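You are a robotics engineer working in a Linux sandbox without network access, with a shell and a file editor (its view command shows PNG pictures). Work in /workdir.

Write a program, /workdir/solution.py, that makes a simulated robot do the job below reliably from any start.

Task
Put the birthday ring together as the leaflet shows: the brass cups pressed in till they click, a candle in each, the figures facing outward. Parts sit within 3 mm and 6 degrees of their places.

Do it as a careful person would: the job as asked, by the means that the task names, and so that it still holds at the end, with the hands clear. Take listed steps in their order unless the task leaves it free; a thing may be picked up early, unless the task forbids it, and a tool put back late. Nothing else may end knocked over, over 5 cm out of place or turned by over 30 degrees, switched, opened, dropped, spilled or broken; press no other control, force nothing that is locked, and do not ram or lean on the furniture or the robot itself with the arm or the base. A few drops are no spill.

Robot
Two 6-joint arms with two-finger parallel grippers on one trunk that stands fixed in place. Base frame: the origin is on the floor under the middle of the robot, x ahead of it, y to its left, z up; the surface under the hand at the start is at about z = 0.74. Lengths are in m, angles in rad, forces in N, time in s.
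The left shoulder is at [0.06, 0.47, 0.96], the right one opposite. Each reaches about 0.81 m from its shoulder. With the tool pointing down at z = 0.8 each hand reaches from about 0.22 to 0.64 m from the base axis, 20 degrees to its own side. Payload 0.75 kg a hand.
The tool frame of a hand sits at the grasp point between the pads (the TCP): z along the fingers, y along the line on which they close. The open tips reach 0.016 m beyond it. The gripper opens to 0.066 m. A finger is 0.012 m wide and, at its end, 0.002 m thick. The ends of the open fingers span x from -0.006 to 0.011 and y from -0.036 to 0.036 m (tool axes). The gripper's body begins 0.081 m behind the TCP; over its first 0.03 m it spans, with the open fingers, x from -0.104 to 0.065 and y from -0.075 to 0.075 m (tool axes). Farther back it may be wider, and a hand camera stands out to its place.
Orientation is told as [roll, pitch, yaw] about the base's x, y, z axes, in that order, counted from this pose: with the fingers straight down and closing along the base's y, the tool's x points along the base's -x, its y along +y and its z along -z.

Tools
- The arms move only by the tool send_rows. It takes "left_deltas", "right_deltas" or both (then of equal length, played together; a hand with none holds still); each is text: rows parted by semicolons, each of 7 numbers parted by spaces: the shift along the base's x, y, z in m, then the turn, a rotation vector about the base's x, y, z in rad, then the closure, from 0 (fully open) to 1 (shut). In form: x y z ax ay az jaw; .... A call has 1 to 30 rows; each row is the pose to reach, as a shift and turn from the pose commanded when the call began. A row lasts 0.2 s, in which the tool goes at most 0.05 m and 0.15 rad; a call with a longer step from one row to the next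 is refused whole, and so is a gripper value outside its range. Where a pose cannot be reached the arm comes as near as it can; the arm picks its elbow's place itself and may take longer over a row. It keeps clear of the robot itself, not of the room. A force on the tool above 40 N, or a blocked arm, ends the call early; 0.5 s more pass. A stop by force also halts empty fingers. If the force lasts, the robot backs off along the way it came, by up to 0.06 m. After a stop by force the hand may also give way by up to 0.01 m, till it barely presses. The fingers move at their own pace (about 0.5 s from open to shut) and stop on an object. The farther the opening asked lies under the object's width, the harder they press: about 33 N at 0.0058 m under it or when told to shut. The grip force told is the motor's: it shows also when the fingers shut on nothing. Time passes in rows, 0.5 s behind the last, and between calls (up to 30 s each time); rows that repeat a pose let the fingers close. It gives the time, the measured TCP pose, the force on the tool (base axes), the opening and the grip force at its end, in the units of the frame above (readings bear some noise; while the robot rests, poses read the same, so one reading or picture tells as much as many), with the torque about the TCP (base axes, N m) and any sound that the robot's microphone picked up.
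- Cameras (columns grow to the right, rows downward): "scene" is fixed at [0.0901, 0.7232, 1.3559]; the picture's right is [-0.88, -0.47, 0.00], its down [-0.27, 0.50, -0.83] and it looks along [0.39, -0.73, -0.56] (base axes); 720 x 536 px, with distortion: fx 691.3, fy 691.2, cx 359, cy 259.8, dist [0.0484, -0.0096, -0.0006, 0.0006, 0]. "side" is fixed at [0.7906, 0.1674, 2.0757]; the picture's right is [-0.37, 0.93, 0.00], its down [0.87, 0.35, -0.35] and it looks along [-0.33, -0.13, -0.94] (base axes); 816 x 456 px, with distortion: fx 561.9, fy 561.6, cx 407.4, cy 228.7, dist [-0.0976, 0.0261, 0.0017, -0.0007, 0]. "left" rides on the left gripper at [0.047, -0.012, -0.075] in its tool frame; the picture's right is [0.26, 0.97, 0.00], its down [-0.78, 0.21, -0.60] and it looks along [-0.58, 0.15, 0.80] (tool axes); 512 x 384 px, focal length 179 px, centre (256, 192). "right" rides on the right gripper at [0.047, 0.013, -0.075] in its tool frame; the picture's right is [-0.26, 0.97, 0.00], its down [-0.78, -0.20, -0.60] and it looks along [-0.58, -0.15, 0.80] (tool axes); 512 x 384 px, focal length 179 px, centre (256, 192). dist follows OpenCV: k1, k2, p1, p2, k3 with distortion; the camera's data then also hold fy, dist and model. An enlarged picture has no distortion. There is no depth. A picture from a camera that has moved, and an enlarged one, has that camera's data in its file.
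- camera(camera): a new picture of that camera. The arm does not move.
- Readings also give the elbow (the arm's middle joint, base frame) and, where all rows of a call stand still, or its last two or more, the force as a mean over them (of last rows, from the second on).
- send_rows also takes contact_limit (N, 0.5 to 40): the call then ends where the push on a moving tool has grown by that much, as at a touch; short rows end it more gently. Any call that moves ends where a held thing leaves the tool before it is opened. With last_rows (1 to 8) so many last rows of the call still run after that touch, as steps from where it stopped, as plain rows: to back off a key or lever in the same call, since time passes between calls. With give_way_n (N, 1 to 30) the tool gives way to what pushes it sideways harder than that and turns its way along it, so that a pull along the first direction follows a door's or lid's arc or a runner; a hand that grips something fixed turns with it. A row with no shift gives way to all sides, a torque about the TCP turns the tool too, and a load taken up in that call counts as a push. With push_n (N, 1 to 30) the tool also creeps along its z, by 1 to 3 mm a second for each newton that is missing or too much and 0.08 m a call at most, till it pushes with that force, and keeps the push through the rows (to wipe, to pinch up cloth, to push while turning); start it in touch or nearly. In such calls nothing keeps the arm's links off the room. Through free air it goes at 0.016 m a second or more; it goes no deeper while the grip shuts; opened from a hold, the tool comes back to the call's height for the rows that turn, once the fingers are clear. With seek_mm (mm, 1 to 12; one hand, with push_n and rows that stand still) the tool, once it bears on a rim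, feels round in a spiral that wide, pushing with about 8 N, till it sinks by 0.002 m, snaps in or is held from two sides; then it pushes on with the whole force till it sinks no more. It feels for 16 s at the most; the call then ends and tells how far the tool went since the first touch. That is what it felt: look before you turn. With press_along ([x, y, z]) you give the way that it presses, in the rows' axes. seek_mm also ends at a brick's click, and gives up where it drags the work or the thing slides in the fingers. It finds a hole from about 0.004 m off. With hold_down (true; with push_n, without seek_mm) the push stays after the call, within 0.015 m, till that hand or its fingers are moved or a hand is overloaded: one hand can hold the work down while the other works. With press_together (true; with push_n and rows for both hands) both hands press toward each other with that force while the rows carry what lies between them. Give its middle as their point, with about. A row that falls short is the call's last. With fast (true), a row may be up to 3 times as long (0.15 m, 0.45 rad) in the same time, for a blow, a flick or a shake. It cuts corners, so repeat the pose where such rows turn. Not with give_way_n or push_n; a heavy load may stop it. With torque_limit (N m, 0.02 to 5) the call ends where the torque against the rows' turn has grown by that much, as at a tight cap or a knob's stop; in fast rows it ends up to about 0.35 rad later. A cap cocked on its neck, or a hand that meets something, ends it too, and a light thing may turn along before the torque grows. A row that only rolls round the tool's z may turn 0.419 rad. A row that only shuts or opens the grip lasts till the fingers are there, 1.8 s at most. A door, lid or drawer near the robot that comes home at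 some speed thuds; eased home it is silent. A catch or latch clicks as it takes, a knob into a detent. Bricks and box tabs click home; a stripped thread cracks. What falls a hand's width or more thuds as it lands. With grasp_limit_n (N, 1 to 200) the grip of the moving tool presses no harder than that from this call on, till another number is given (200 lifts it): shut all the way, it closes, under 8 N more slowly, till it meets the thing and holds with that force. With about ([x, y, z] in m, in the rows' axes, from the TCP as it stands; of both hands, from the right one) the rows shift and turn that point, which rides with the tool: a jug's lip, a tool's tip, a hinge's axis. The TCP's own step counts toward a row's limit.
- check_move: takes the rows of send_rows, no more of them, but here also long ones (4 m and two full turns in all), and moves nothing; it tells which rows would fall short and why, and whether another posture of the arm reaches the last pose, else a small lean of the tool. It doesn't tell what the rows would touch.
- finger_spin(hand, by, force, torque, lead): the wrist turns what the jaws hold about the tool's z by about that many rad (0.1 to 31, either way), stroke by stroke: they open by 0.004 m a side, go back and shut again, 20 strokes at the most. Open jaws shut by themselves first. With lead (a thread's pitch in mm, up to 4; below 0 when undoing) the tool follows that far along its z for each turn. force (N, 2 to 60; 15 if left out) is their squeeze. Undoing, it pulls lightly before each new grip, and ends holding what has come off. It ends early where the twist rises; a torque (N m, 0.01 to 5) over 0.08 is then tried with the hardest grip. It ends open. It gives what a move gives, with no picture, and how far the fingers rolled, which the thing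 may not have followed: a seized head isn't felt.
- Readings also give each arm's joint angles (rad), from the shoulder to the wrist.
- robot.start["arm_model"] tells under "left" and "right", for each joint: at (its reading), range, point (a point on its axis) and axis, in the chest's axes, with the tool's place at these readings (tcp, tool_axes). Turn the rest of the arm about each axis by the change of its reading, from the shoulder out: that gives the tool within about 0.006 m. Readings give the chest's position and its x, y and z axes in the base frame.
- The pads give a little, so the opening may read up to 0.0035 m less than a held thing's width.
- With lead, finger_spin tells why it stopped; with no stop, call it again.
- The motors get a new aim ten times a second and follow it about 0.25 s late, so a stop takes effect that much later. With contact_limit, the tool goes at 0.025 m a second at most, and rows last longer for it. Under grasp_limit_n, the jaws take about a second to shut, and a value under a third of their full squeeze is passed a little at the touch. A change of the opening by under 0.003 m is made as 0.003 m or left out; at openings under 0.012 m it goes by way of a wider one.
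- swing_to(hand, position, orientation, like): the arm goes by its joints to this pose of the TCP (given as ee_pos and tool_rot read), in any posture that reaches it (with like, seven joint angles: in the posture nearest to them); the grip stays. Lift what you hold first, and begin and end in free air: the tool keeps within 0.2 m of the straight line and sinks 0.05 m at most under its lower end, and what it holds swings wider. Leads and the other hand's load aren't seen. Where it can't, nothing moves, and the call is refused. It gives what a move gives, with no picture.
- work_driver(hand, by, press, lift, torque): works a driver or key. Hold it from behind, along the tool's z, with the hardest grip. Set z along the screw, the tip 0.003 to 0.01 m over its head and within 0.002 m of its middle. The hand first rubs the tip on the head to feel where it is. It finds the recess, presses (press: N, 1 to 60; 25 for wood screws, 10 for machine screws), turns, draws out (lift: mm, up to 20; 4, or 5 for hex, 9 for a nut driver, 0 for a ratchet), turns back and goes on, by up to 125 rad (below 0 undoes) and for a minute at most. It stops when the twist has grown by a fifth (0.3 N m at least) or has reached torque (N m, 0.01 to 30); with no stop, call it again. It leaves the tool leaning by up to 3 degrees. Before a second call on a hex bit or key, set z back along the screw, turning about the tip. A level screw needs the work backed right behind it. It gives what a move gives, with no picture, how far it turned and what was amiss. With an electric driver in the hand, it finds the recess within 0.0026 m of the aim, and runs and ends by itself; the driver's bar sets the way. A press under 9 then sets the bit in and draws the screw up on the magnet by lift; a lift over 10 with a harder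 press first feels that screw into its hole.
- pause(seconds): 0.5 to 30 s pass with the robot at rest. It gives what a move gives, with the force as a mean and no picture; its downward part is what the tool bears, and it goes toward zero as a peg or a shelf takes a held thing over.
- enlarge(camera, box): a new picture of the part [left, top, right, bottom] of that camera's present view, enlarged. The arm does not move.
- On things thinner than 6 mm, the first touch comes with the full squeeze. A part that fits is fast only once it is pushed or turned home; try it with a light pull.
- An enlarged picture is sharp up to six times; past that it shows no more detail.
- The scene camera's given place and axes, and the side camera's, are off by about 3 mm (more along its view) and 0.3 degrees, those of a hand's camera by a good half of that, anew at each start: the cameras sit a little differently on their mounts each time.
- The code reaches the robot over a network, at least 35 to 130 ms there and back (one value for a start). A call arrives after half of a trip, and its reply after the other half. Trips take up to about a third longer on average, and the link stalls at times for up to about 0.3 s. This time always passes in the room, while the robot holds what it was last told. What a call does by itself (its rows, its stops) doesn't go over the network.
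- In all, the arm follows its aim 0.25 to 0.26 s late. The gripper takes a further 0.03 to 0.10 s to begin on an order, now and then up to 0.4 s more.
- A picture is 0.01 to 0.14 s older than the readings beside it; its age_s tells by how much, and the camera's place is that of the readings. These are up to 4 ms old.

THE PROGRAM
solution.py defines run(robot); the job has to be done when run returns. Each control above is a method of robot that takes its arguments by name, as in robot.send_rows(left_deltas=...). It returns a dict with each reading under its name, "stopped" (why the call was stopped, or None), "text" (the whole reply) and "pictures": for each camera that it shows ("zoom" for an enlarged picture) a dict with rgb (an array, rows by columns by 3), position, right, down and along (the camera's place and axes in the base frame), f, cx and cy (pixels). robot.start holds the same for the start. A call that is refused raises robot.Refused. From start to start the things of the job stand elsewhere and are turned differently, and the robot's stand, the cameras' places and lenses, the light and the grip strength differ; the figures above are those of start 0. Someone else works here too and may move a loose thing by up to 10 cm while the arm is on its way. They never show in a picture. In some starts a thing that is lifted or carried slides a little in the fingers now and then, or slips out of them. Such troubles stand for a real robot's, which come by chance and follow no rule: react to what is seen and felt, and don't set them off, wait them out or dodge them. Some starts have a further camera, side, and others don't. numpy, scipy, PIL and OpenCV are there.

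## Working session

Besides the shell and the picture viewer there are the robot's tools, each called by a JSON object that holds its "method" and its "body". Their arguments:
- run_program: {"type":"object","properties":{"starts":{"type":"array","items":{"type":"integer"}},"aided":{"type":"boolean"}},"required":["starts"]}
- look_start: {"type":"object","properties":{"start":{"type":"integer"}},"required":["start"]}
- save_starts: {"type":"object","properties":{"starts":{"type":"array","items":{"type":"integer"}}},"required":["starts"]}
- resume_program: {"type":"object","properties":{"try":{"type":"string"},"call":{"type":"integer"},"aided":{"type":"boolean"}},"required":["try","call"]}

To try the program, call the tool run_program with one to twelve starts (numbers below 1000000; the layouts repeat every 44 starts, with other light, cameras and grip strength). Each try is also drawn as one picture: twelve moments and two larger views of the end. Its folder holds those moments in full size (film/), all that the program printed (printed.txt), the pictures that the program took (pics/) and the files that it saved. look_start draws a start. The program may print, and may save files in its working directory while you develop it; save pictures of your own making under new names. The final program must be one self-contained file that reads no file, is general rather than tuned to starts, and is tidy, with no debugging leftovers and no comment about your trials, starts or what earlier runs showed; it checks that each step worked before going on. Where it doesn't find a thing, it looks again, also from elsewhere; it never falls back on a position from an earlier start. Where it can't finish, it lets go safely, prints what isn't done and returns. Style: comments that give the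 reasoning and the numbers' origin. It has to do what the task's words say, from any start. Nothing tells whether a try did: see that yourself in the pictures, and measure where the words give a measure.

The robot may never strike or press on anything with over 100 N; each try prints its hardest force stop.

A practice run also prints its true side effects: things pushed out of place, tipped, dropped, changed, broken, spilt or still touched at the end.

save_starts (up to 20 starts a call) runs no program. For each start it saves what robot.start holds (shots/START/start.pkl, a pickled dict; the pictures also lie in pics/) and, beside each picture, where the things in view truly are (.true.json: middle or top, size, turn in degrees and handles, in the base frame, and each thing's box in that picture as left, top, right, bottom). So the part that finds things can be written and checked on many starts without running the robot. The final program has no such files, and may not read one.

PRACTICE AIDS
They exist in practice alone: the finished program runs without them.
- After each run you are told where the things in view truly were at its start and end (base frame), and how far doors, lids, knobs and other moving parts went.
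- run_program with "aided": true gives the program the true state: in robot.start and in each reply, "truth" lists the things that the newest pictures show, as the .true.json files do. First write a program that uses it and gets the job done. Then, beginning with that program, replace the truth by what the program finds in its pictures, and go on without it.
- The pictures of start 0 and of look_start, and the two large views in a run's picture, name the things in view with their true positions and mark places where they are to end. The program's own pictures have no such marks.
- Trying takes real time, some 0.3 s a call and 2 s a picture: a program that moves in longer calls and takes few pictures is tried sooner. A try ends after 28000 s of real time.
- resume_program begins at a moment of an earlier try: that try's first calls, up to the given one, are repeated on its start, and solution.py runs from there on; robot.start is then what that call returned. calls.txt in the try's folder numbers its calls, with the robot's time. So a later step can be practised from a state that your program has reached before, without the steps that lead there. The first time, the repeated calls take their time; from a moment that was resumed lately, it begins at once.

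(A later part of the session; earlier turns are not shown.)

```bash
cd /workdir && cat src/e_finding.py src/f_table.py
```

```text
from d_arm import *


# ---------------------------------------------------------------- finding the parts

CELL = 3 * MM
LAYERS = np.array([4, 11, 19, 28, 38, 49, 61]) * MM      # heights over the table
AREA = (np.array([0.14, -0.52]), np.array([0.82, 0.52]))  # all that the hands can reach on it


def grid_points(area, z):
    x, y = np.meshgrid(*(np.arange(low, high, CELL) for low, high in zip(*area)), indexing="ij")
    return np.stack([x, y, np.full_like(x, z)], -1)


def seen_at(view, points, image, hidden):
    """A picture's values at a grid of points, and weights that are zero where it shows none."""
    pixels = view.project(points)
    depth = view.depth(points)
    shown = view.inside(pixels, 1) & (depth > 0.02) & (view.sample(pixels, hidden) == 0)
    # Pictures count by their sharpness, up to the half millimetre per pixel that is of use.
    return view.sample(pixels, image), shown * np.minimum(view.f / np.maximum(depth, 0.02) / 2000, 1) ** 2


def colour_volume(views, colour, area, layers, known=()):
    """How far the views agree on a colour in each cell of space; things known hide their part."""
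    total = weights = 0.0
    for view in views:
        hidden = view.hidden.copy()
        for kind, T in known:
            hidden |= cv2.dilate(view.draw(SOLIDS[kind], T), np.ones((3, 3), np.uint8))
        points = np.concatenate([grid_points(area, TABLE + z) for z in layers])
        like, weight = seen_at(view, points, view.likeness(colour), hidden)
        total, weights = total + like * weight, weights + weight
    # A cell that no picture shows speaks neither for the colour nor against it.
    volume = (total + 0.3 * 0.02) / (weights + 0.02)
    return volume.reshape(len(layers), -1, volume.shape[1])


def proposals(views, kind, area=AREA, known=(), on_ring=False, least=0.45):
    """Poses of a part that are filled with its colour: for one place after another, the best few."""
    layers = LAYERS[1:2] if kind in QUARTERS else LAYERS
    volume = colour_volume(views, SOLIDS[kind][0].colour, area, layers, known)
    seeds = np.argwhere(volume.max(0) > 0.55)
    volume = np.pad(volume, ((0, 0), (30, 30), (30, 30)))
    options, ways, scores = [], [], []
    for way, rest in enumerate(resting_poses(kind, on_ring)):
        standing = abs(rest[2, 2]) > 0.9 and kind not in QUARTERS
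        for yaw in range(0, 360 if not standing else 180 if kind in FIGURES else 1, 10):
            T = pose(rot_z(yaw * DEG)) @ rest
            core = apply(T, CORES[kind])
            middle = np.zeros(2) if kind in QUARTERS else core[:, :2].mean(0)
            cells = seeds[:, None] + 30 + np.rint((core[:, :2] - middle) / CELL).astype(int)
            layer = np.abs(core[:, 2:] - TABLE - layers).argmin(1)
            scores.append(volume[layer, cells[..., 0], cells[..., 1]].mean(1))
            options.append(shifted(T, np.r_[-middle, 0]))
            ways.append(way)
    scores = np.array(scores)
    apart = 70 * MM if kind in QUARTERS else 30 * MM if kind in FIGURES else 20 * MM
    while scores.size and scores.max() > least:
        near = norm(seeds - seeds[scores.max(0).argmax()]) * CELL < apart
        best, chosen = scores[:, near].max(1), []
        for i in np.argsort(-best):
            alike = [options[j] for j in chosen if ways[j] == ways[i]]
            if (best[i] > 0.75 * best.max() and len(alike) < 2
                    and all(norm(difference(options[i], T)[3:]) > 35 * DEG for T in alike)):
                chosen.append(i)
        # Where a pose fits over a patch of cells, the patch's middle is taken.
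        places = [area[0] + seeds[near][scores[i, near] > best[i] - 0.03].mean(0) * CELL for i in chosen]
        yield best.max(), [shifted(options[i], np.r_[place, 0]) for i, place in zip(chosen, places)]
        scores[:, near] = 0


def resting_body(kind, T, shift=5 * MM, yaw=15 * DEG):
    """A body for a part that rests on the table, where only a candle has room to lean."""
    standing = abs(T[2, 2]) > 0.9
    rise, tip = (0.2 * MM, 0.1 * DEG) if standing and kind != "candle" else (2 * MM, 2 * DEG)
    sunk = 15 * MM if standing and kind == "candle" else -1.0
    return Body(kind, T, spread([shift, shift, rise], [tip, tip, yaw]), sunk)


def showing(views, kind, T, most=5):
    """The views that show a part best."""
    def worth(view):
        core = apply(T, CORES[kind])
        pixels = view.project(core)
        share = np.mean(view.inside(pixels, 2) & ~view.lookup(view.hidden, pixels) & (view.depth(core) > 0.02))
        return share ** 2 * view.f / norm(core.mean(0) - view.T[:3, 3]) * (share > 0.3)

    return [view for view in sorted(views, key=worth, reverse=True)[:most] if worth(view) > 0]


def find(views, kind, area=AREA, known=(), on_ring=False):
    """Parts of a kind that the views show, as fitted bodies, the surest first."""
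    def fitted(T, chosen):
        body = resting_body(kind, T)
        reach = 4 * MM * max(view.f / view.depth(T[:3, 3]) for view in chosen)
        fit(chosen, [body], None, known, (max(reach, 5), max(reach / 2, 4), 3))
        return body

    found = []
    for _, (colour_score, poses) in zip(range(30), proposals(views, kind, area, known, on_ring)):
        chosen = showing(views, kind, poses[0])
        if not chosen:
            continue
        bodies = [fitted(T, chosen) for T in poses]
        best = max(bodies, key=lambda body: body.score)
        if colour_score > 0.65 and best.score < 0.7:
            # Colour places a part only to a cell or two, and a fit may stick that far off.
            bodies += [fitted(shifted(best.before, np.r_[offset, 0]), chosen)
                       for offset in arc(0, 0, 1.5 * CELL, 0, 300, 6)]
            best = max(bodies, key=lambda body: body.score)
        # The views disagree by some millimetres, so each is scored on its own; and the worst of
        # several is left out, since in one of them something unknown may stand in front.
        alone = [Body(kind, best.T, spread(2.5 * MM, 0.5 * DEG), best.sunk) for _ in chosen]
        for view, body in zip(chosen, alone):
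            fit([view], [body], None, known, (8, 4, 3))
        alone = sorted(alone, key=lambda body: body.score)[len(alone) > 3:]
        best.matched, best.count = np.sum([(body.matched, body.count) for body in alone], 0)
        best.colour_score = colour_score
        found.append(best)
    return sorted(found, key=lambda body: -body.score * body.colour_score)


# ---------------------------------------------------------------- calibrating the arms
# The hands lie some degrees from where they are read, mostly through the joints' zeros. Seeing
# the same parts from many postures gives those zeros, and the parts' places along with them.

ERROR_SPREAD = np.r_[0.025, 0.010, 0.010, 0.055, 0.055, 0.055, [4 * MM] * 3, [0.005] * 3,
                     [0.7 * MM] * 3, [0.004] * 3]


def camera_shift(views):
    """How far a camera sits from its nominal place, from where it sees the open fingertips."""
    shifts = []
    for view in views:
        view.T, view.hidden = view.arm.mount, np.zeros_like(view.hidden)
        tips = Body("fingertips", np.eye(4), spread(2.5 * MM, 1e-4))
        fit([view], [tips], reaches=(24, 12, 6, 3))
        shifts.append((tips.matched, -tips.T[:3, 3]))
    shifts.sort(key=lambda item: -item[0])
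    return np.median([shift for _, shift in shifts[:len(shifts) // 2 + 1]], 0)


class Sighting:
    """A part's pose as one picture alone has it, and how well that picture tells it."""

    def __init__(self, view, index, body, information):
        self.view, self.index, self.camera, self.T = view, index, view.T, body.T
        sight = body.T[:3, 3] - view.T[:3, 3]
        # A blurred outline seems a little too large or small, which spoils the distance of small
        # parts; the readings themselves are good to half a millimetre and a tenth of a degree.
        blur = np.r_[sight * (0.004 if body.kind in QUARTERS else 0.05), np.zeros(3)]
        noise = np.diag(np.r_[[0.7 * MM] * 3, [0.003] * 3] ** 2)
        self.information = np.linalg.inv(np.linalg.inv(information) + np.outer(blur, blur) + noise)


def sighting(view, index, kind, T, others, slack):
    """Fit a part to one picture, from a pose that may be off by slack; None if it does not fit."""
    tip = 0.1 if kind in QUARTERS else 0.03
    body = Body(kind, T, spread(2 * slack, [tip, tip, 0.15]), resting_body(kind, T).sunk)
    reach = slack * view.f / view.depth(T[:3, 3])
    H = fit([view], [body], None, others, [r for r in (reach, reach * 0.6, reach * 0.3) if r > 4] + [4, 3])
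    if body.score > 0.6 and body.matched > (40 if kind in QUARTERS else 12):
        return Sighting(view, index, body, H[6:, 6:] - 0.9 * body.prior)
    return None


def adjust(arms, sightings, parts, centres):
    """Solve for the arms' errors, which scatter about centres, and the poses of parts."""
    base = 18 * len(arms)
    for round_ in range(8):
        size = base + 6 * len(parts)
        H, g = np.zeros((size, size)), np.zeros(size)
        for i, arm in enumerate(arms):
            k = slice(18 * i, 18 * i + 18)
            H[k, k], g[k] = np.diag(ERROR_SPREAD ** -2), (centres[i] - arm.errors) / ERROR_SPREAD ** 2
        for i, part in enumerate(parts):
            k = slice(base + 6 * i, base + 6 * i + 6)
            H[k, k], g[k] = part.prior, -part.prior @ difference(part.T, part.before)
        slopes = {view: camera_slopes(view) for view in {s.view for s in sightings}}
        for s in sightings:
            camera, slope = slopes[s.view]
            T = parts[s.index].T
            miss = difference(s.camera @ inverse(camera) @ T, s.T)
            moved = np.vstack([slope[:3] + cross(slope[3:].T, T[:3, 3] - camera[:3, 3]).T, slope[3:]])
            J = np.c_[-moved, np.eye(6)]
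            # The first rounds forgive much; the later ones leave out what does not agree.
            W = s.information / (1 + miss @ s.information @ miss / (9 * 4.0 ** max(4 - round_, 0)))
            k = np.r_[18 * arms.index(s.view.arm) + np.arange(18), base + 6 * s.index + np.arange(6)]
            H[np.ix_(k, k)] += J.T @ W @ J
            g[k] -= J.T @ W @ miss
        step = np.linalg.solve(H, g)
        for i, arm in enumerate(arms):
            arm.calibrate(arm.errors + step[18 * i:18 * i + 18])
        for i, part in enumerate(parts):
            part.T = nudged(part.T, step[base + 6 * i:base + 6 * i + 6])


def camera_slopes(view):
    """A view's camera pose, and how it changes with each of its arm's errors."""
    arm, errors = view.arm, view.arm.errors
    poses = []
    for step in np.vstack([np.eye(18) * 1e-5, np.zeros(18)]):
        arm.calibrate(errors + step)
        poses.append(arm.tool(view.q) @ arm.eye)
    return poses[-1], np.array([difference(T, poses[-1]) for T in poses[:-1]]).T / 1e-5


def first_sightings(views):
    """The quarters as each picture alone shows them, before the arms are calibrated."""
    sightings = []
    for view in views:
        for index, kind in enumerate(QUARTERS):
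            for _, (_, poses) in zip(range(2), proposals([view], kind, least=0.65)):
                sightings.append(sighting(view, index, kind, poses[0], (), 12 * MM))
    return [s for s in sightings if s is not None]


def calibrate(arms, views):
    """Find the arms' errors and the four quarters; None if a quarter was not seen."""
    centres = []
    for arm in arms:
        own = [view for view in views if view.arm is arm]
        arm.white = np.median([table_white(view.raw) for view in own], 0)
        for view in own:
            view.balance(arm.white)
        centres.append(np.r_[np.zeros(12), camera_shift(own), np.zeros(3)])
        arm.calibrate(centres[-1])
        for view in own:
            view.place()
    sightings, parts = first_sightings(views), []
    for index, kind in enumerate(QUARTERS):
        poses = [s.T for s in sightings if s.index == index]
        if len(poses) < 2:
            return None
        # The sighting nearest to the others starts each quarter off, so stray ones do not.
        T = min(poses, key=lambda T: sum(min(norm(T[:2, 3] - U[:2, 3]), 0.06) for U in poses))
        parts.append(resting_body(kind, flat(*T[:2, 3], yaw_of(T)), 0.1, 1.0))
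    for slack in (6 * MM, 3 * MM, None):
        adjust(arms, sightings, parts, centres)
        for view in views:
            view.place()
        if slack:
            sightings = [sighting(view, index, part.kind, part.T,
                                  [(other.kind, other.T) for other in parts if other is not part], slack)
                         for index, part in enumerate(parts)
                         for view in showing(views, part.kind, part.T, len(views))]
            sightings = [s for s in sightings if s is not None]
    return parts
from e_finding import *


# ---------------------------------------------------------------- what else is on the table

LEAFLET_SIZE = np.array([420, 305]) * MM     # A3 on a stand that leans back by 30 degrees
LEAFLET_AXES = rot_y(30 * DEG) @ np.array([[0, 0, -1], [-1, 0, 0], [0, 1, 0.0]])
# Patches of plain colour in its drawings: mm right of its middle and up from the table.
LEAFLET_SPOTS = {"blue": [(-178, 222), (-153, 232), (-130, 230), (88, 76), (101, 78)],
                 "green": [(-81, 228), (-74, 208), (71, 48), (76, 35), (-135, 45)],
                 "yellow": [(45, 206), (75, 211), (88, 25), (112, 28), (-100, 23)],
                 "red": [(175, 240), (181, 222), (124, 58), (118, 70), (-70, 52)]}


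def find_leaflet(views):
    """The leaflet's pose (x right, y up its face, z out of it), or None if no view shows it."""
    def match(places):
        score = 0.0
        for colour, spots in LEAFLET_SPOTS.items():
            x, y, z = (np.array(spots) * MM @ LEAFLET_AXES[:, :2].T).T
            c, s = np.cos(places[:, 2:]), np.sin(places[:, 2:])
            points = np.stack([places[:, :1] + c * x - s * y, places[:, 1:2] + s * x + c * y,
                               TABLE + z + 0 * c], -1)
            seen = [seen_at(view, points, view.likeness(colour), view.hidden) for view in views]
            score += (sum(like * weight for like, weight in seen)
                      / (sum(weight for _, weight in seen) + 0.02)).mean(1)
        return score / len(LEAFLET_SPOTS)

    place, span = np.array([0.65, 0.0, 0.0]), np.array([0.15, 0.3, 12 * DEG])
    for steps in (np.array([8 * MM, 8 * MM, 4 * DEG]), np.array([2 * MM, 2 * MM, 0.7 * DEG])):
        axes = [np.arange(-reach, reach + step / 2, step) for reach, step in zip(span, steps)]
        places = place + np.stack(np.meshgrid(*axes), -1).reshape(-1, 3)
        score = match(places)
        place, span = places[score > 0.95 * score.max()].mean(0), 1.5 * steps
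    return flat(*place) @ pose(LEAFLET_AXES) if score.max() > 0.4 else None


def bareness(view):
    """How much each pixel looks like the bare table: pale, and not much darker than in a shadow."""
    light = view.rgb.mean(2)
    pale = np.clip((0.20 - np.hypot(*chroma(view.rgb))) / 0.08, 0, 1)
    usual = np.percentile(light[(pale > 0.5) & (view.hidden == 0)], 70) if pale.any() else 255
    return (pale * np.clip((light / usual - 0.22) / 0.1, 0, 1)).astype(np.float32)


class Table:
    """Where the table top is bare, and how high the racks and other people's things stand on it."""

    def __init__(self, views, parts):
        self.leaflet = find_leaflet(views)
        points = grid_points(AREA, TABLE + LAYERS[0])
        self.cells = points[..., :2]
        total, weights, clear = 0.01, 0.01, []
        for view in views:
            known = np.zeros_like(view.hidden)
            for kind, T in parts:
                known |= cv2.dilate(view.draw(SOLIDS[kind], T), np.ones((7, 7), np.uint8))
            bare = bareness(view)
            clear.append(cv2.erode(np.max([bare, view.likeness("wood"), known], 0), np.ones((5, 5))))
            bare, weight = seen_at(view, points, bare, view.hidden | known)
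            total, weights = total + bare * np.sqrt(weight), weights + np.sqrt(weight)
        covered = total / weights < 0.6

        # The floor shows along the map's near border; thin dark lines, like the joint to the
        # next table, must not tie other things to it.
        solid = ndimage.binary_opening(np.pad(covered, 2, "edge"), np.ones((4, 4)))[2:-2, 2:-2]
        labels, _ = ndimage.label(solid)
        floor = np.isin(labels, labels[0][labels[0] > 0])
        behind = np.zeros_like(floor)
        if self.leaflet is not None:
            behind = leaflet_distance(self.leaflet, points) < 3 * MM
        rim = ndimage.binary_dilation(floor, iterations=5)     # it lies in the robot's shadow
        taken = ndimage.binary_opening(covered & ~rim & ~behind, np.ones((3, 3)))

        # The wooden racks are boards 20 mm thick. Above that, the space over a taken cell is
        # empty from where one view sees the table, a board or a known part through it.
        steps = np.arange(22, 200, 4) * MM
        stacks = points[taken][:, None] * [1, 1, 0] + np.outer(TABLE + steps, UP)
        empty = np.zeros(stacks.shape[:2], bool)
        for view, image in zip(views, clear):
            bare, weight = seen_at(view, stacks, image, view.hidden)
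            empty |= (bare > 0.7) & (weight > 0)
        empty[:, -1] = True
        self.heights = np.zeros(taken.shape)
        self.heights[taken] = steps[empty.argmax(1)]

        under_parts = np.zeros_like(covered)
        for kind, T in parts:
            for x, y, radius, _ in columns(kind, T):
                under_parts |= norm(self.cells - [x, y]) < radius + 12 * MM
        self.bare = ((weights > 0.06) | under_parts) & ~taken & ~floor & ~behind
        self.room = ndimage.distance_transform_edt(np.pad(self.bare, 1))[1:-1, 1:-1] * CELL
        tops = ndimage.maximum_filter(self.heights, 2, origin=-1)[::2, ::2]
        self.columns = np.c_[self.cells[::2, ::2][tops > 0] + CELL / 2,
                             np.full((tops > 0).sum(), CELL), TABLE + tops[tops > 0]]

    def room_at(self, places):
        """The radius of the bare patch round each of these places."""
        index = np.clip(np.rint((places - AREA[0]) / CELL).astype(int), 0, np.array(self.room.shape) - 1)
        return self.room[index[..., 0], index[..., 1]]


def leaflet_distance(leaflet, points):
    """Distance from the leaflet and from the space behind it that its stand takes up."""
    u, v, out = np.moveaxis(apply(inverse(leaflet), points), -1, 0)
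    beyond = np.maximum([np.abs(u) - LEAFLET_SIZE[0] / 2, v - LEAFLET_SIZE[1], out], 0)
    return np.sqrt((beyond ** 2).sum(0))


def columns(kind, T):
    """A part as upright cylinders that contain it: rows of x, y, radius and top."""
    if kind in QUARTERS:
        angle = np.linspace(-42, 42, 13) * DEG
        spine = np.vstack([np.c_[r * np.sin(angle), r * np.cos(angle) - 82, 0 * angle + 18]
                           for r in (69, 82, 95)] + [[64.3, -30.4, 18]])
        return np.insert(apply(T, spine * MM), 2, 9.5 * MM, axis=1)
    if kind in FIGURES and T[2, 2] > 0.9:
        half, top = corners(kind).max(0)[::2]
        spine = apply(T, [(x, 0, top) for x in np.linspace(-1, 1, 5) * (half - 5 * MM)] + [(0, 0, 17 * MM)])
        return np.insert(spine, 2, [7 * MM] * 5 + [11 * MM], axis=1)
    if abs(T[2, 2]) > 0.9:
        radius, top = corners(kind).max(0)[::2]
        ends = apply(T, np.outer([0, 0.5, 1], UP * top))
        return np.c_[ends[:, :2], [radius] * 3, np.maximum(ends[:, 2], ends[[0, 0, 2], 2])]
    # A lying part is covered by thin columns over its corners and its core.
    points = apply(T, np.vstack([corners(kind), CORES[kind]]))
    cells = np.unique(np.rint(points[:, :2] / (5 * MM)), axis=0) * 5 * MM
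    return np.c_[cells, np.tile([6 * MM if kind == "candle" else 4 * MM, points[:, 2].max()], (len(cells), 1))]
```

```bash
cd /workdir && cat src/h_world.py
```

```text
from g_room import *


# ---------------------------------------------------------------- what the robot knows

# Where the right hand looks in a survey (the left one mirrors it): the point on the table, and the
# tool's yaw, lean and direction of lean in degrees. The postures differ in every joint, which the
# calibration needs, and they show each part of the table from several sides.
SURVEY = [(0.27, -0.22, 0, 0, 0), (0.45, -0.30, -90, 0, 0), (0.47, -0.20, 20, 10, 30),
          (0.66, -0.32, 0, 25, 0), (0.48, -0.14, 90, 10, 0), (0.50, 0.14, 150, 35, 60),
          (0.30, 0.10, 30, 25, 80), (0.42, 0.02, -60, 20, 70), (0.74, -0.05, 10, 50, 20)]
PARK = (0.29, -0.45, 1.08)         # in front of the arm's own shoulder, over everything
# How far the calibrated camera may still lie from its true pose.
CAMERA_SPREAD = spread([1.5 * MM, 1.5 * MM, 2 * MM], 0.3 * DEG)


# The share of a part's outline that has to fit. Parts that are there score 0.7 to 1 in a close
# picture, and a bare spot or a part that lies some millimetres off scores under 0.5.
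FITS = 0.55
APART = 20 * MM                    # quarters that are seen this far from their joint have left it


class Missing(Trouble):
    """A part is not where it was thought to be."""

    def __init__(self, thing, text="is not where it was"):
        super().__init__(f"the {thing} {text}")
        self.thing = thing


class Stuck(Trouble):
    """There is no way on with what is known of the table."""


class Thing:
    """One of the ring's parts. In a quarter's hole, it goes along with that quarter, its base."""

    def __init__(self, kind, T):
        self.kind, self.local, self.base = kind, T, None
        self.seated = self.clicked = False

    def __str__(self):
        return self.kind + " quarter" * (self.kind in QUARTERS)

    @property
    def T(self):
        return self.local if self.base is None else self.base.T @ self.local

    @T.setter
    def T(self, T):
        self.local = T if self.base is None else inverse(self.base.T) @ T

    def put(self, T, base=None):
        self.base, self.T = base, T

    def body(self, shift, offset):
        """A body to fit, which starts at an offset and may lie about shift from there."""
        # What is seen of a quarter may leave its place along its arc open; joined, it rarely turns.
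        T, yaw = shifted(self.T, offset), shift / 0.2 if self.seated and self.kind in QUARTERS else 5 * DEG
        if self.base is None:
            return resting_body(self.kind, T, shift, yaw)
        return Body(self.kind, T, spread(shift, [3 * DEG, 3 * DEG, yaw]), DEPTH[self.kind] + 0.5 * MM)


def outline_of(kind, T):
    return apply(T, corners(kind))


def narrowing(reach):
    """Search distances in pixels for a fit that may start this far off."""
    return [r for r in (reach, reach / 2, reach / 4) if r > 4] + [4, 3]


class World:
    """The arms and what they have seen, with moves that keep clear of all of it."""

    def __init__(self, robot):
        self.arms = [Arm(robot, name) for name in ("right", "left")]
        self.things, self.working = [], None
        self.table = self.fixed = None
        self.tours = 0

    def of_kind(self, *kinds):
        return [thing for thing in self.things if thing.kind in kinds]

    @property
    def ring(self):
        return [quarter for quarter in self.of_kind(*QUARTERS) if quarter.seated]

    def known(self, *without):
        return [(thing.kind, thing.T) for thing in self.things if thing not in without]

    def room(self, *without):
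        return Room(np.vstack([columns(*part) for part in self.known(*without)]), self.fixed)

    def parking(self, arm):
        return pose(DOWN, np.array(PARK) * [1, arm.side, 1])

    def tour(self):
        """Pictures of the whole table from 0.29 m above it; each tour turns the cameras anew."""
        self.use(None)
        spin = rot_z((0, 45, -45)[self.tours % 3] * DEG)
        self.tours += 1
        views = []
        for arm in self.arms:
            arm.jaw = 0.0
            for x, y, yaw, lean, toward in SURVEY:
                R = tool_axes(yaw * DEG * arm.side, lean * DEG, toward * DEG * arm.side)
                place = np.array([x, y * arm.side, TABLE]) + R[:, 2] * 0.29 / R[2, 2] - R[:, 0] * 0.025
                arm.follow(evenly(arm.q, np.clip(arm.joints(pose(R @ spin, place)), LOWEST, HIGHEST)))
                views.append(arm.wide_view())
            arm.follow(evenly(arm.q, arm.joints(self.parking(arm))))
        return views

    def begin(self):
        """Calibrate the arms on the quarters, and find everything."""
        for arm in self.arms:
            arm.swing(arm.joints(self.parking(arm)))
        for _ in range(3):
            views = self.tour()
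            if calibrate(self.arms, views):
                return self.survey(views)
        raise Trouble("the four quarters were not all found")

    def survey(self, views=()):
        """Find the ring and all loose parts afresh, and map what else stands on the table."""
        views = list(views) or self.tour()
        for looks_left in (1, 0):
            self.things = [thing for thing in self.things if thing.seated]
            self.spot_ring(views)
            for kind in QUARTERS + FIGURES + ("cup", "candle"):
                if wanted := COUNTS[kind] - len(self.of_kind(kind)):
                    self.things += [Thing(kind, T) for T in self.sought(views, kind, AREA, 0.4)[:wanted]]
            if len(self.things) == sum(COUNTS.values()) or not looks_left:
                break
            views += self.tour()
        self.table = Table(views, self.known())
        self.fixed = fixed_room(self.table)

    def sought(self, views, kind, area, least, *lost):
        """The poses at which some views show parts of a kind that are not known, the likeliest first.

        Other brass things look much like a cup on its side. So a part counts as less likely where
        it does not stand upright, or where something foreign stood before.
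        """
        def belief(body):
            upright = body.T[2, 2] > 0.9
            foreign = self.table and not self.table.room_at(body.T[:2, 3]) and not (upright and kind == "candle")
            return body.score * body.colour_score * (1 if upright else 0.6) * (0.5 if foreign else 1)

        known = self.known(*lost)
        taken, poses = [T for other, T in known if other == kind], []
        for body in sorted(find(views, kind, area, known, bool(self.ring)), key=belief, reverse=True):
            middle = CORES[kind].mean(0)
            if body.score > least and belief(body) > 0.27 and all(
                    norm(apply(T, middle) - apply(body.T, middle)) > 15 * MM for T in taken + poses):
                poses.append(body.T)
        return poses

    def spot(self, thing, views, area):
        """Note where some views show a loose part, if they show it."""
        found = self.sought(views, thing.kind, area, FITS, thing)
        if found:
            thing.put(found[0])
        return bool(found)

    def spot_ring(self, views, area=AREA):
        """Note where some views show the joined quarters, if they do. From afar one of them may be
        fitted a centimetre along its arc, so all move as the middlemost does, unless they lie apart."""
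        ring = self.ring
        seen = {quarter: T for quarter in ring for T in self.sought(views, quarter.kind, area, FITS, *ring)[:1]}
        if not seen:
            return False
        moves = [T @ inverse(quarter.T) for quarter, T in seen.items()]
        places = np.array([quarter.T[:3, 3] for quarter in ring])
        move = min(moves, key=lambda a: sum(norm(apply(a, places) - apply(b, places)).sum() for b in moves))
        for quarter in ring:
            quarter.T = move @ quarter.T
            if norm(seen.get(quarter, quarter.T)[:2, 3] - quarter.T[:2, 3]) > APART:
                quarter.T = seen[quarter]
        return len(seen) >= min(len(ring), 3)

    def viewpoints(self, point, aside, distance):
        """Clear poses from which a camera sees a point at this distance, by an angle aside from
        the fingers' direction: the arm, the pose and the direction of sight for each."""
        room, found = self.room(), []
        for arm in self.arms:
            hand, away = hand_points(arm, OPEN), point - arm.shoulder
            sight = unit(np.array([-np.sin(aside), -arm.eye[1, 3] / 0.1, np.cos(aside)]))
            for yaw in np.arange(0, 360, 30) * DEG:
                for lean in np.array([0, 20, 40]) * DEG:
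                    R = tool_axes(yaw, lean, np.arctan2(away[1], away[0]))
                    T = pose(R, point - R @ (sight * distance + arm.eye[:3, 3]))
                    points = apply(T, hand)
                    if (arm.reaches(T, 0.05) and points[:, 2].min() > TABLE + 0.03
                            and room.clearance(points) >= MARGINS[-1]):
                        found.append((arm, T, R @ sight))
        return found

    def go_and_look(self, arm, T):
        self.use(arm)
        arm.jaw = 0.0
        self.travel(arm, T)

    def look_from(self, point, distance):
        """Bring a camera to this distance from a point, each time from as different a side as can
        be, six times at the most. Yields the arm."""
        options, sights = self.viewpoints(point, 14 * DEG, distance), []

        def worth(option):
            arm, T, sight = option
            effort = 0.04 * norm(arm.joints(T) - arm.q) + 0.1 * (arm is not self.working)
            return (norm(sight - sights).min() if sights else -0.5 * norm(sight + UP)) - effort

        for _ in range(min(len(options), 6)):
            arm, T, sight = max(options, key=worth)
            sights.append(sight)
            self.go_and_look(arm, T)
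            yield arm

    def look_round(self, centre):
        return (arm.wide_view() for arm in self.look_from(np.r_[centre[:2], TABLE], 0.27))

    def see_ring(self):
        """Measure the quarters against each other, in one enlarged picture of each from over their middle."""
        ring = self.ring
        arm = next(self.look_from(np.mean([quarter.T[:3, 3] for quarter in ring], 0), 0.27), None)
        if arm is None:
            raise Stuck("no camera can be brought over the ring")
        first, *more = (arm.close_view(outline_of(quarter.kind, quarter.T), 6 * MM) for quarter in ring)
        self.measure(first, ring, more=more)

    def close_looks(self, point, outline):
        """Close pictures of a point: from where the hand is, if it is near, and from two more sides."""
        if self.working and norm(self.working.T[:3, 3] - point) < 0.1:
            yield self.working.close_view(outline, 0.025)
        for _, arm in zip(range(2), self.look_from(point, 0.18)):
            yield arm.close_view(outline, 0.025)

    def find_again(self, thing):
        """Search for a part round where it was last, and then everywhere. If it is one of the
        joined quarters, the others will have moved with it."""
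        joined = thing.seated = thing in self.ring
        centre, views = np.mean([part.T[:2, 3] for part in (self.ring if joined else [thing])], 0), []
        area = (np.maximum(centre - 0.2, AREA[0]), np.minimum(centre + 0.2, AREA[1]))
        for view in self.look_round(centre):
            views.append(view)
            if len(views) % 3 == 0 and (self.spot_ring(views, area) if joined else self.spot(thing, views, area)):
                return
        self.survey()

    def read_five(self, five):
        """Tell the five's front from its back, which only a picture of its face can."""
        middle = apply(five.T, [0, 0, 40 * MM])
        options = self.viewpoints(middle, 40 * DEG, 0.19) + self.viewpoints(middle, 20 * DEG, 0.17)
        options.sort(key=lambda option: -abs(option[2] @ five.T[:3, 1]) - 0.1 * (option[0] is self.working))
        lead = 0
        for arm, T, _ in options[:12:3]:
            self.go_and_look(arm, T)
            view = arm.close_view(outline_of("five", five.T))
            ways = [resting_body("five", five.T @ pose(rot_z(angle)), 3 * MM, 5 * DEG) for angle in (0, np.pi)]
            for body in ways:
                fit([view], [body], None, self.known(five), narrowing(5 * MM * view.f / 0.18))
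            if max(body.score for body in ways) > FITS:
                lead += ways[0].matched - ways[1].matched
            if abs(lead) > 0.12 * ways[0].count:
                five.T = five.T @ pose(rot_z(np.pi * (lead < 0)))
                return
        raise Missing(five, "cannot be read")

    def use(self, arm):
        """Only one arm is over the table at a time."""
        if self.working not in (None, arm):
            self.travel(self.working, self.parking(self.working))
        self.working = arm
        if arm is not None:
            # The robot may have reset the arm's aim unasked, and rows would carry that error along.
            arm.swing(arm.aim)

    def route(self, arm, goal, held, grip):
        """Up, across and down to a pose, as low as leaves room: what slips out should not fall far."""
        room, start = self.room(held), arm.T
        points = hand_points(arm, max(arm.width, OPEN * (1 - arm.jaw)))
        if held is not None:
            points = np.vstack([points, apply(grip, part_points(held.kind))])
        for rise in (0, 0.01, 0.02, 0.035, 0.05, 0.07, 0.09, 0.12, 0.16, 0.22):
            level = min(start[2, 3], goal[2, 3]) + rise
            up, down = ([arm.joints(T)] + arm.upward(T, level - T[2, 3]) * int(level > T[2, 3])
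                        for T in (start, goal))
            across = evenly(up[-1], down[-1])
            checked = np.linspace(up[-1], down[-1], 3 * len(across) + 1)
            swept = apply(np.array([arm.tool(q) for q in checked]), points)
            if swept[..., 2].min() > TABLE + 10 * MM and room.clearance(swept).min() >= 12 * MM:
                break
        return up[1:] + across + down[-2::-1]

    def travel(self, arm, goal, held=None, grip=None):
        for _ in range(4):
            if arm.follow(self.route(arm, goal, held, grip)):
                return
            # Only with the elbow stretched can its friction alone have stopped the move.
            if arm.q[2] > EASY_ELBOW or "force" not in arm.stop:
                break
        raise Stuck(f"the {arm.name} arm was stopped on its way: {arm.stop}")

    def measure(self, view, things, slack=4 * MM, held=None, more=()):
        """Fit things to a picture, and to more from the same place, and note where they are. The poses
        returned are those at which the arm, by its own calibration, will meet them; its errors so drop out."""
        arm, views = view.arm, [view, *more]
        cups = [cup for cup in self.of_kind("cup") if cup.seated and cup.base in things and cup not in things]
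        others = self.known(*things, *cups, held and held[0]) + ([(held[0].kind, arm.T @ held[1])] if held else [])
        # A fit finds a small part from 4 mm off, so where it fails it starts anew from all round.
        starts = [(np.zeros(3), slack), (np.zeros(3), 2.5 * slack)]
        starts += [(np.r_[offset, 0] * MM, slack) for radius, count in ((5, 7), (10, 13))
                   for offset in arc(0, 0, radius, 0, 360, count)[1:]]
        results = []
        for offset, shift in starts:
            bodies = [thing.body(shift, offset) for thing in things]
            for thing, body in zip(things, bodies):
                body.cups = [cup.local for cup in cups if cup.base is thing]
            fit(views, bodies, CAMERA_SPREAD, others, narrowing(shift * view.f / view.depth(things[0].T[:3, 3])))
            results.append((min(bodies, key=lambda body: body.score), bodies, arm.tool(view.q) @ inverse(view.tool)))
            for each in views:
                each.place()
            if results[-1][0].score > FITS + 0.15 or not results[-1][0].count:
                break
        worst, bodies, own = max(results, key=lambda result: result[0].score)
        if worst.score < FITS:
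            raise Missing(things[bodies.index(worst)])
        if things[0] in self.ring:
            # Joined quarters move together.
            shift = bodies[0].T[:3, 3] - things[0].T[:3, 3]
            for quarter in self.ring:
                quarter.T = shifted(quarter.T, shift)
        for thing, body in zip(things, bodies):
            thing.T = body.T
        return [own @ body.T for body in bodies]
```

```bash
cd /workdir && cat src/j_errand.py
```

```text
from i_plan import *


# ---------------------------------------------------------------- picking and placing

TIPS = np.array([(x, 0, 16) for x in (-1, 7.3)]) * MM    # the ends of the fingers' last edge
# The chamfers take a part from 2 mm off. After three misses at the middle, it is tried round it.
TRIES = np.vstack([np.zeros((3, 2)), arc(0, 0, 1.5, 0, 576, 5)]) * MM
OVER_RING = UP * (RING_HEIGHT + 15 * MM)


def lowest_tip(tool):
    return TIPS[apply(tool, TIPS)[:, 2].argmin()]


class Errand:
    """One pick and place. While the part is gripped, held is its pose in the tool frame."""

    def __init__(self, world, thing, move):
        self.world, self.thing, self.kind, self.move = world, thing, thing.kind, move
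        self.arm, self.grip, self.opening = move.arm, move.grip, move.grip.opening(move.skew)
        self.held = self.origin = None

    def over(self, tool, T):
        """A tool pose raised till the fingertips are 15 mm over the part at T."""
        top = outline_of(self.kind, T)[:, 2].max()
        return shifted(tool, UP * (top + 15 * MM - apply(tool, TIPS)[:, 2].min()))

    def holds(self):
        # The pads give, so the opening reads up to 3.5 mm under the part's width.
        return self.held is not None and -4.5 * MM < self.arm.width - self.grip.width < 3 * MM

    def check(self, moved=True):
        """Make sure that a move ran to its end with the part still in the fingers."""
        if self.held is not None:
            self.thing.put(self.arm.T @ self.held)
            if not self.holds():
                raise Missing(self.thing, "slipped out of the fingers")
        if not moved:
            raise Trouble(f"the {self.arm.name} arm was stopped: {self.arm.stop}")

    def approach(self):
        """Look at the part from close above; False if the move has to be planned again."""
        arm, thing, planned = self.arm, self.thing, self.move.start
        self.world.use(arm)
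        thing.T, arm.jaw = planned, 1 - self.opening / OPEN
        self.world.travel(arm, self.over(self.grip.tool(planned, self.move.skew), planned))
        self.origin, = self.world.measure(arm.close_view(outline_of(self.kind, planned)), [thing], 5 * MM)
        off = difference(thing.T, planned)
        return norm(off[:2]) < 4 * MM and norm(off[3:]) < 8 * DEG

    def grasp(self):
        arm, thing, tool = self.arm, self.thing, self.grip.tool(self.origin, self.move.skew)
        self.check(arm.glide(tool, 0.008))
        for _ in range(5):
            # Sideways the fingers centre the part; along their width and length they do not.
            if norm(((arm.T[:3, 3] - tool[:3, 3]) @ tool[:3, :3]) * [1, 0.7, 1]) > 2.2 * MM:
                step = arm.joints(tool) - arm.q
                self.check(arm.nudge(step * (np.abs(step) > [0.001, 0.001, 0.002, 0.01, 0.008, 0.02])))
        if norm(arm.T[:3, 3] - tool[:3, 3]) > 5 * MM:
            raise Missing(thing, "cannot be reached by the fingers")
        pinch = apply(inverse(arm.T) @ tool, PINCH)
        arm.set_jaw(0)
        self.held = shifted(inverse(self.grip.T), (pinch - PINCH) * [1, 0, 1])
        self.check()

    def pick(self):
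        self.grasp()
        self.check(self.arm.lift(0.03))
        self.see_held(self.arm.close_view(outline_of(self.kind, self.thing.T)), self.move.skew)

    def draw(self, shift):
        """Slide a part of the ring a little way along the table, without taking it out of its seat."""
        self.origin = pose(self.move.start[:3, :3], self.origin[:3, 3])
        self.grasp()
        self.arm.dip(self.bring_to(shifted(self.origin, shift + UP * MM)), PINCH, height=1 * MM)
        self.let_go(self.thing.base)

    def see_held(self, view, skew=0.0):
        """Fit the held part; between the pads it can slide and swivel, but hardly move across them.
        Friction may have kept a part that was taken askew from turning all the way."""
        tool = view.tool

        def fitted(T, x=0.0, z=0.0, swivel=0.0, twist=0.7 * DEG, yaw=0.0):
            pinch = apply(tool, PINCH)
            T = pose(turn(tool[:3, 1] * swivel + UP * yaw), pinch + tool[:3, :3] @ [x, 0, z]) @ shifted(T, -pinch)
            prior = spread([2 * MM, 0.4 * MM, 1.3 * MM], [twist, 3 * DEG, twist], tool[:3, :3])
            # That holds at the pinch, and is carried over to the part's origin.
            lever = np.eye(6)
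            lever[:3, 3:] = cross(np.eye(3), pinch - T[:3, 3]).T
            body = Body(self.kind, T, lever.T @ prior @ lever)
            fit([view], [body], None, (), narrowing(3 * MM * view.f / 0.1))
            return body

        body = max((fitted(tool @ self.held, twist=0.7 * DEG + abs(skew) / 4, yaw=-angle)
                    for angle in {0, skew / 2, skew}), key=lambda body: body.score)
        for _ in range(3):
            # A part that has slid by more than 3 mm is found only from a start that is nearer to it.
            # Most parts then score about 0.5, but a cup's circles still fit when it has swivelled.
            if body.score > (0.94 if self.kind == "cup" else 0.68):
                break
            starts = itertools.product((0, -4 * MM, 4 * MM), (0, 4 * MM), (0, -8 * DEG, 8 * DEG))
            best = max((fitted(body.T, *start, 1.5 * DEG) for start in starts), key=lambda body: body.score)
            if best.score < body.score + 0.05 or best.matched <= body.matched:
                break
            body = best
        if body.score < FITS:
            raise Trouble(f"the {self.thing} cannot be made out in the fingers")
        self.held = inverse(tool) @ body.T

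    def carry(self, T):
        try:
            self.world.travel(self.arm, T @ inverse(self.held), self.thing, self.held)
        finally:
            self.check()

    def hover(self, T):
        """Bring the held part to a pose, and see how it lies in the fingers there."""
        self.carry(T)
        self.see_held(self.arm.close_view(outline_of(self.kind, self.thing.T)))

    def bring_to(self, T):
        """The tool's pose that puts the held part at T, or at the nearest pose that looks the same."""
        now = self.arm.T @ self.held
        if self.kind in ("cup", "candle") and T[2, 2] > 0.9:
            T = pose(aligning(now[:3, 2], T[:3, 2]) @ now[:3, :3], T[:3, 3])
        else:
            T = min(twins(self.kind, T), key=lambda twin: norm(difference(twin, now)[3:]))
        return T @ inverse(self.held)

    def height_over(self, T):
        return (self.arm.T @ self.held)[2, 3] - T[2, 3]

    def sinks_into(self, seat):
        """Go down till something bears the part, and tell whether it has then come to its seat."""
        moved = self.arm.sink(self.height_over(seat) + 4 * MM)
        seated = self.height_over(seat) < 4.5 * MM
        self.check(moved or seated)
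        return seated

    def let_go(self, base=None):
        """Open the fingers and rise clear of the part."""
        arm = self.arm
        arm.relax()
        self.thing.put(arm.T @ self.held, base)
        self.held = None
        arm.set_jaw(self.opening)
        self.check(arm.lift(self.over(arm.T, self.thing.T)[2, 3] - arm.T[2, 3]))

    def put_down(self, T):
        arm, thing = self.arm, self.thing
        self.hover(shifted(T, UP * 15 * MM))
        self.check(arm.glide(shifted(T, UP * 3 * MM) @ inverse(self.held), 0.004))
        if not self.sinks_into(T):
            raise Trouble(f"something lies under the {thing}")
        self.let_go()
        thing.T = shifted(T, (thing.T[:3, 3] - T[:3, 3]) * [1, 1, 0])
        self.world.measure(arm.close_view(outline_of(self.kind, thing.T)), [thing])

    def insert(self, locate, point, span=0.0):
        """Lower the part into its seat, which locate looks for, with the given point of it first."""
        arm, depth = self.arm, DEPTH[self.kind]
        for offset in TRIES:
            seat = locate()
            entry = shifted(seat, np.r_[offset, depth - 1 * MM])
            self.check(arm.dip(self.bring_to(entry), apply(self.held, point), span))
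            if self.sinks_into(seat):
                return
            # The part stands on the rim of its seat. That tells its height, and so its distance
            # along the line of sight, which is what a picture tells least well.
            sight = unit(apply(arm.T @ self.held, point) - (arm.T @ arm.eye)[:3, 3])
            lower = 0.6 * np.clip(self.height_over(seat) - depth + 1 * MM, -3 * MM, 3 * MM)
            self.held = shifted(self.held, sight @ arm.T[:3, :3] * lower / max(-sight[2], 0.6))
            self.check(arm.lift(max(depth + 12 * MM - self.height_over(seat), 5 * MM)))
        raise Trouble(f"the {self.thing} does not go in")

    def see_past(self, quarter, points, hover):
        """Where a quarter is, seen from near a hovering pose of the held part, but so that neither
        it nor the hand hides these points of the quarter's own frame."""
        arm, tool, points = self.arm, hover @ inverse(self.held), apply(quarter.T, points)
        whole = HandView(arm, arm.frame)
        cover = cv2.dilate(whole.hidden | whole.draw(SOLIDS[self.kind], arm.T @ self.held), np.ones((7, 7)))
        room = self.world.room(self.thing)
        load = np.vstack([hand_points(arm, arm.width), apply(self.held, part_points(self.kind))])

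        def worth(T):
            pixels = whole.project(apply(arm.T @ inverse(T), points))
            shown = np.mean(whole.inside(pixels, 10) & ~whole.lookup(cover, pixels))
            # The flatter the line of sight, the more an error in height shows as one in place.
            sight = (T @ arm.eye)[:3, 3] - points.mean(0)
            slant = max(norm(sight[:2]) / sight[2] - max(0.5, np.tan(lean_of(T @ pose(DOWN))) + 0.3), 0)
            return min(shown, 0.85) - slant - norm(T[:3, 3] - tool[:3, 3]) / 0.2

        steps = np.array([-110, -80, -60, -40, -25, -12, 0, 12, 25, 40, 60, 80, 110]) * MM
        poses = sorted((shifted(tool, (x, y, z)) for x in steps for y in steps for z in (0, 0.02, 0.04)), key=worth)
        best = next((T for T in poses[::-1] if arm.reaches(T) and room.clearance(apply(T, load)) >= 8 * MM
                     and arm.joints(T)[2] > min(arm.joints(tool)[2], EASY_ELBOW) - 0.02), tool)
        self.carry(best @ self.held)
        return self.world.measure(arm.close_view(points, 0.025), [quarter], held=(self.thing, self.held))[0]

    def plug(self, quarter, seat):
        """Set a cup, candle or figure into a quarter, in whose frame seat is its pose."""
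        depth = DEPTH[self.kind]
        mouth = apply(seat, np.insert(arc(0, 0, CUP_RIM, 0, 360, 24), 2, depth, axis=1))
        raised = UP * (depth + 12 * MM)

        def locate():
            T = self.see_past(quarter, mouth, shifted(self.move.end, raised)) @ seat
            self.hover(self.bring_to(shifted(T, raised)) @ self.held)
            return T

        self.insert(locate, np.zeros(3))
        self.let_go(quarter)

    def see_end(self, quarter, end):
        """Where a quarter is, seen by its knob or its socket."""
        rim = SOLIDS[self.kind][0].rings[-1]
        return self.see_past(quarter, rim[norm(rim - end) < 0.055], shifted(self.move.end, OVER_RING))

    def join(self, before):
        """Lower a quarter's knob into the socket before it."""
        def locate():
            seat = self.see_end(before, SOCKET) @ NEXT_QUARTER
            self.hover(shifted(seat, OVER_RING))
            return seat

        self.insert(locate, KNOB, 0.04)
        self.let_go()
        self.thing.T = before.T @ NEXT_QUARTER

    def close_ring(self, before, after):
        """Lower the last quarter into both joints. The play of the others leaves its gap up to 4 mm
        off. So it goes in tilted, knob first, which draws the quarter before it along till its own
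        socket, 9 mm higher, is over the knob after it."""
        arm = self.arm
        for offset in TRIES:
            seat = self.see_end(before, SOCKET) @ NEXT_QUARTER
            first, second = apply(seat, KNOB), apply(self.see_end(after, KNOB), KNOB)
            level = aligning(unit(apply(seat, SOCKET) - first), unit(second - first)) @ seat[:3, :3]
            tilted = level @ rot_y(4.5 * DEG)
            self.hover(pose(tilted, first - tilted @ KNOB + OVER_RING))
            knob_in, socket_in = (pose(tilted, place - tilted @ end + np.r_[offset, RING_HEIGHT - 1 * MM])
                                  for end, place in ((KNOB, first), (SOCKET, second)))
            self.check(arm.dip(self.bring_to(knob_in), apply(self.held, KNOB), 0.06))
            self.check(arm.glide(self.bring_to(shifted(knob_in, -UP * 4.5 * MM))))
            self.check(arm.dip(self.bring_to(socket_in), apply(self.held, SOCKET), 0.06, 4.5 * MM))
            seat = pose(level, second - level @ SOCKET)
            self.check(arm.glide(self.bring_to(shifted(seat, UP * 8 * MM))))
            if self.sinks_into(seat):
                self.let_go()
                self.thing.T = seat
                return
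            self.check(arm.lift(OVER_RING[2] - self.height_over(seat)))
        raise Trouble(f"the {self.thing} does not go in")

    def give_up(self):
        """After trouble: put back what is still held, and get the hand clear."""
        arm = self.arm
        if self.holds():
            self.carry(shifted(self.origin, UP * 0.03))
            with contextlib.suppress(Trouble):
                self.see_held(arm.close_view(outline_of(self.kind, self.thing.T)))
            if self.kind == "candle" and self.origin[2, 2] > 0.9:
                self.insert(lambda: self.origin, np.zeros(3))      # into the hole in its rack
            else:
                self.check(arm.dip(self.bring_to(shifted(self.origin, UP * 15 * MM)), self.held[:3, 3]))
                self.sinks_into(self.origin)
            self.let_go()
            self.thing.T = self.origin
        else:
            self.held = None
            arm.set_jaw(max(self.opening, arm.width))
            arm.lift(0.04)

    def abandon(self):
        """Set down what is held wherever the hand is."""
        if self.holds():
            self.arm.sink(outline_of(self.kind, self.arm.T @ self.held)[:, 2].min() - TABLE + 4 * MM)
        self.held = None
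        self.give_up()
```

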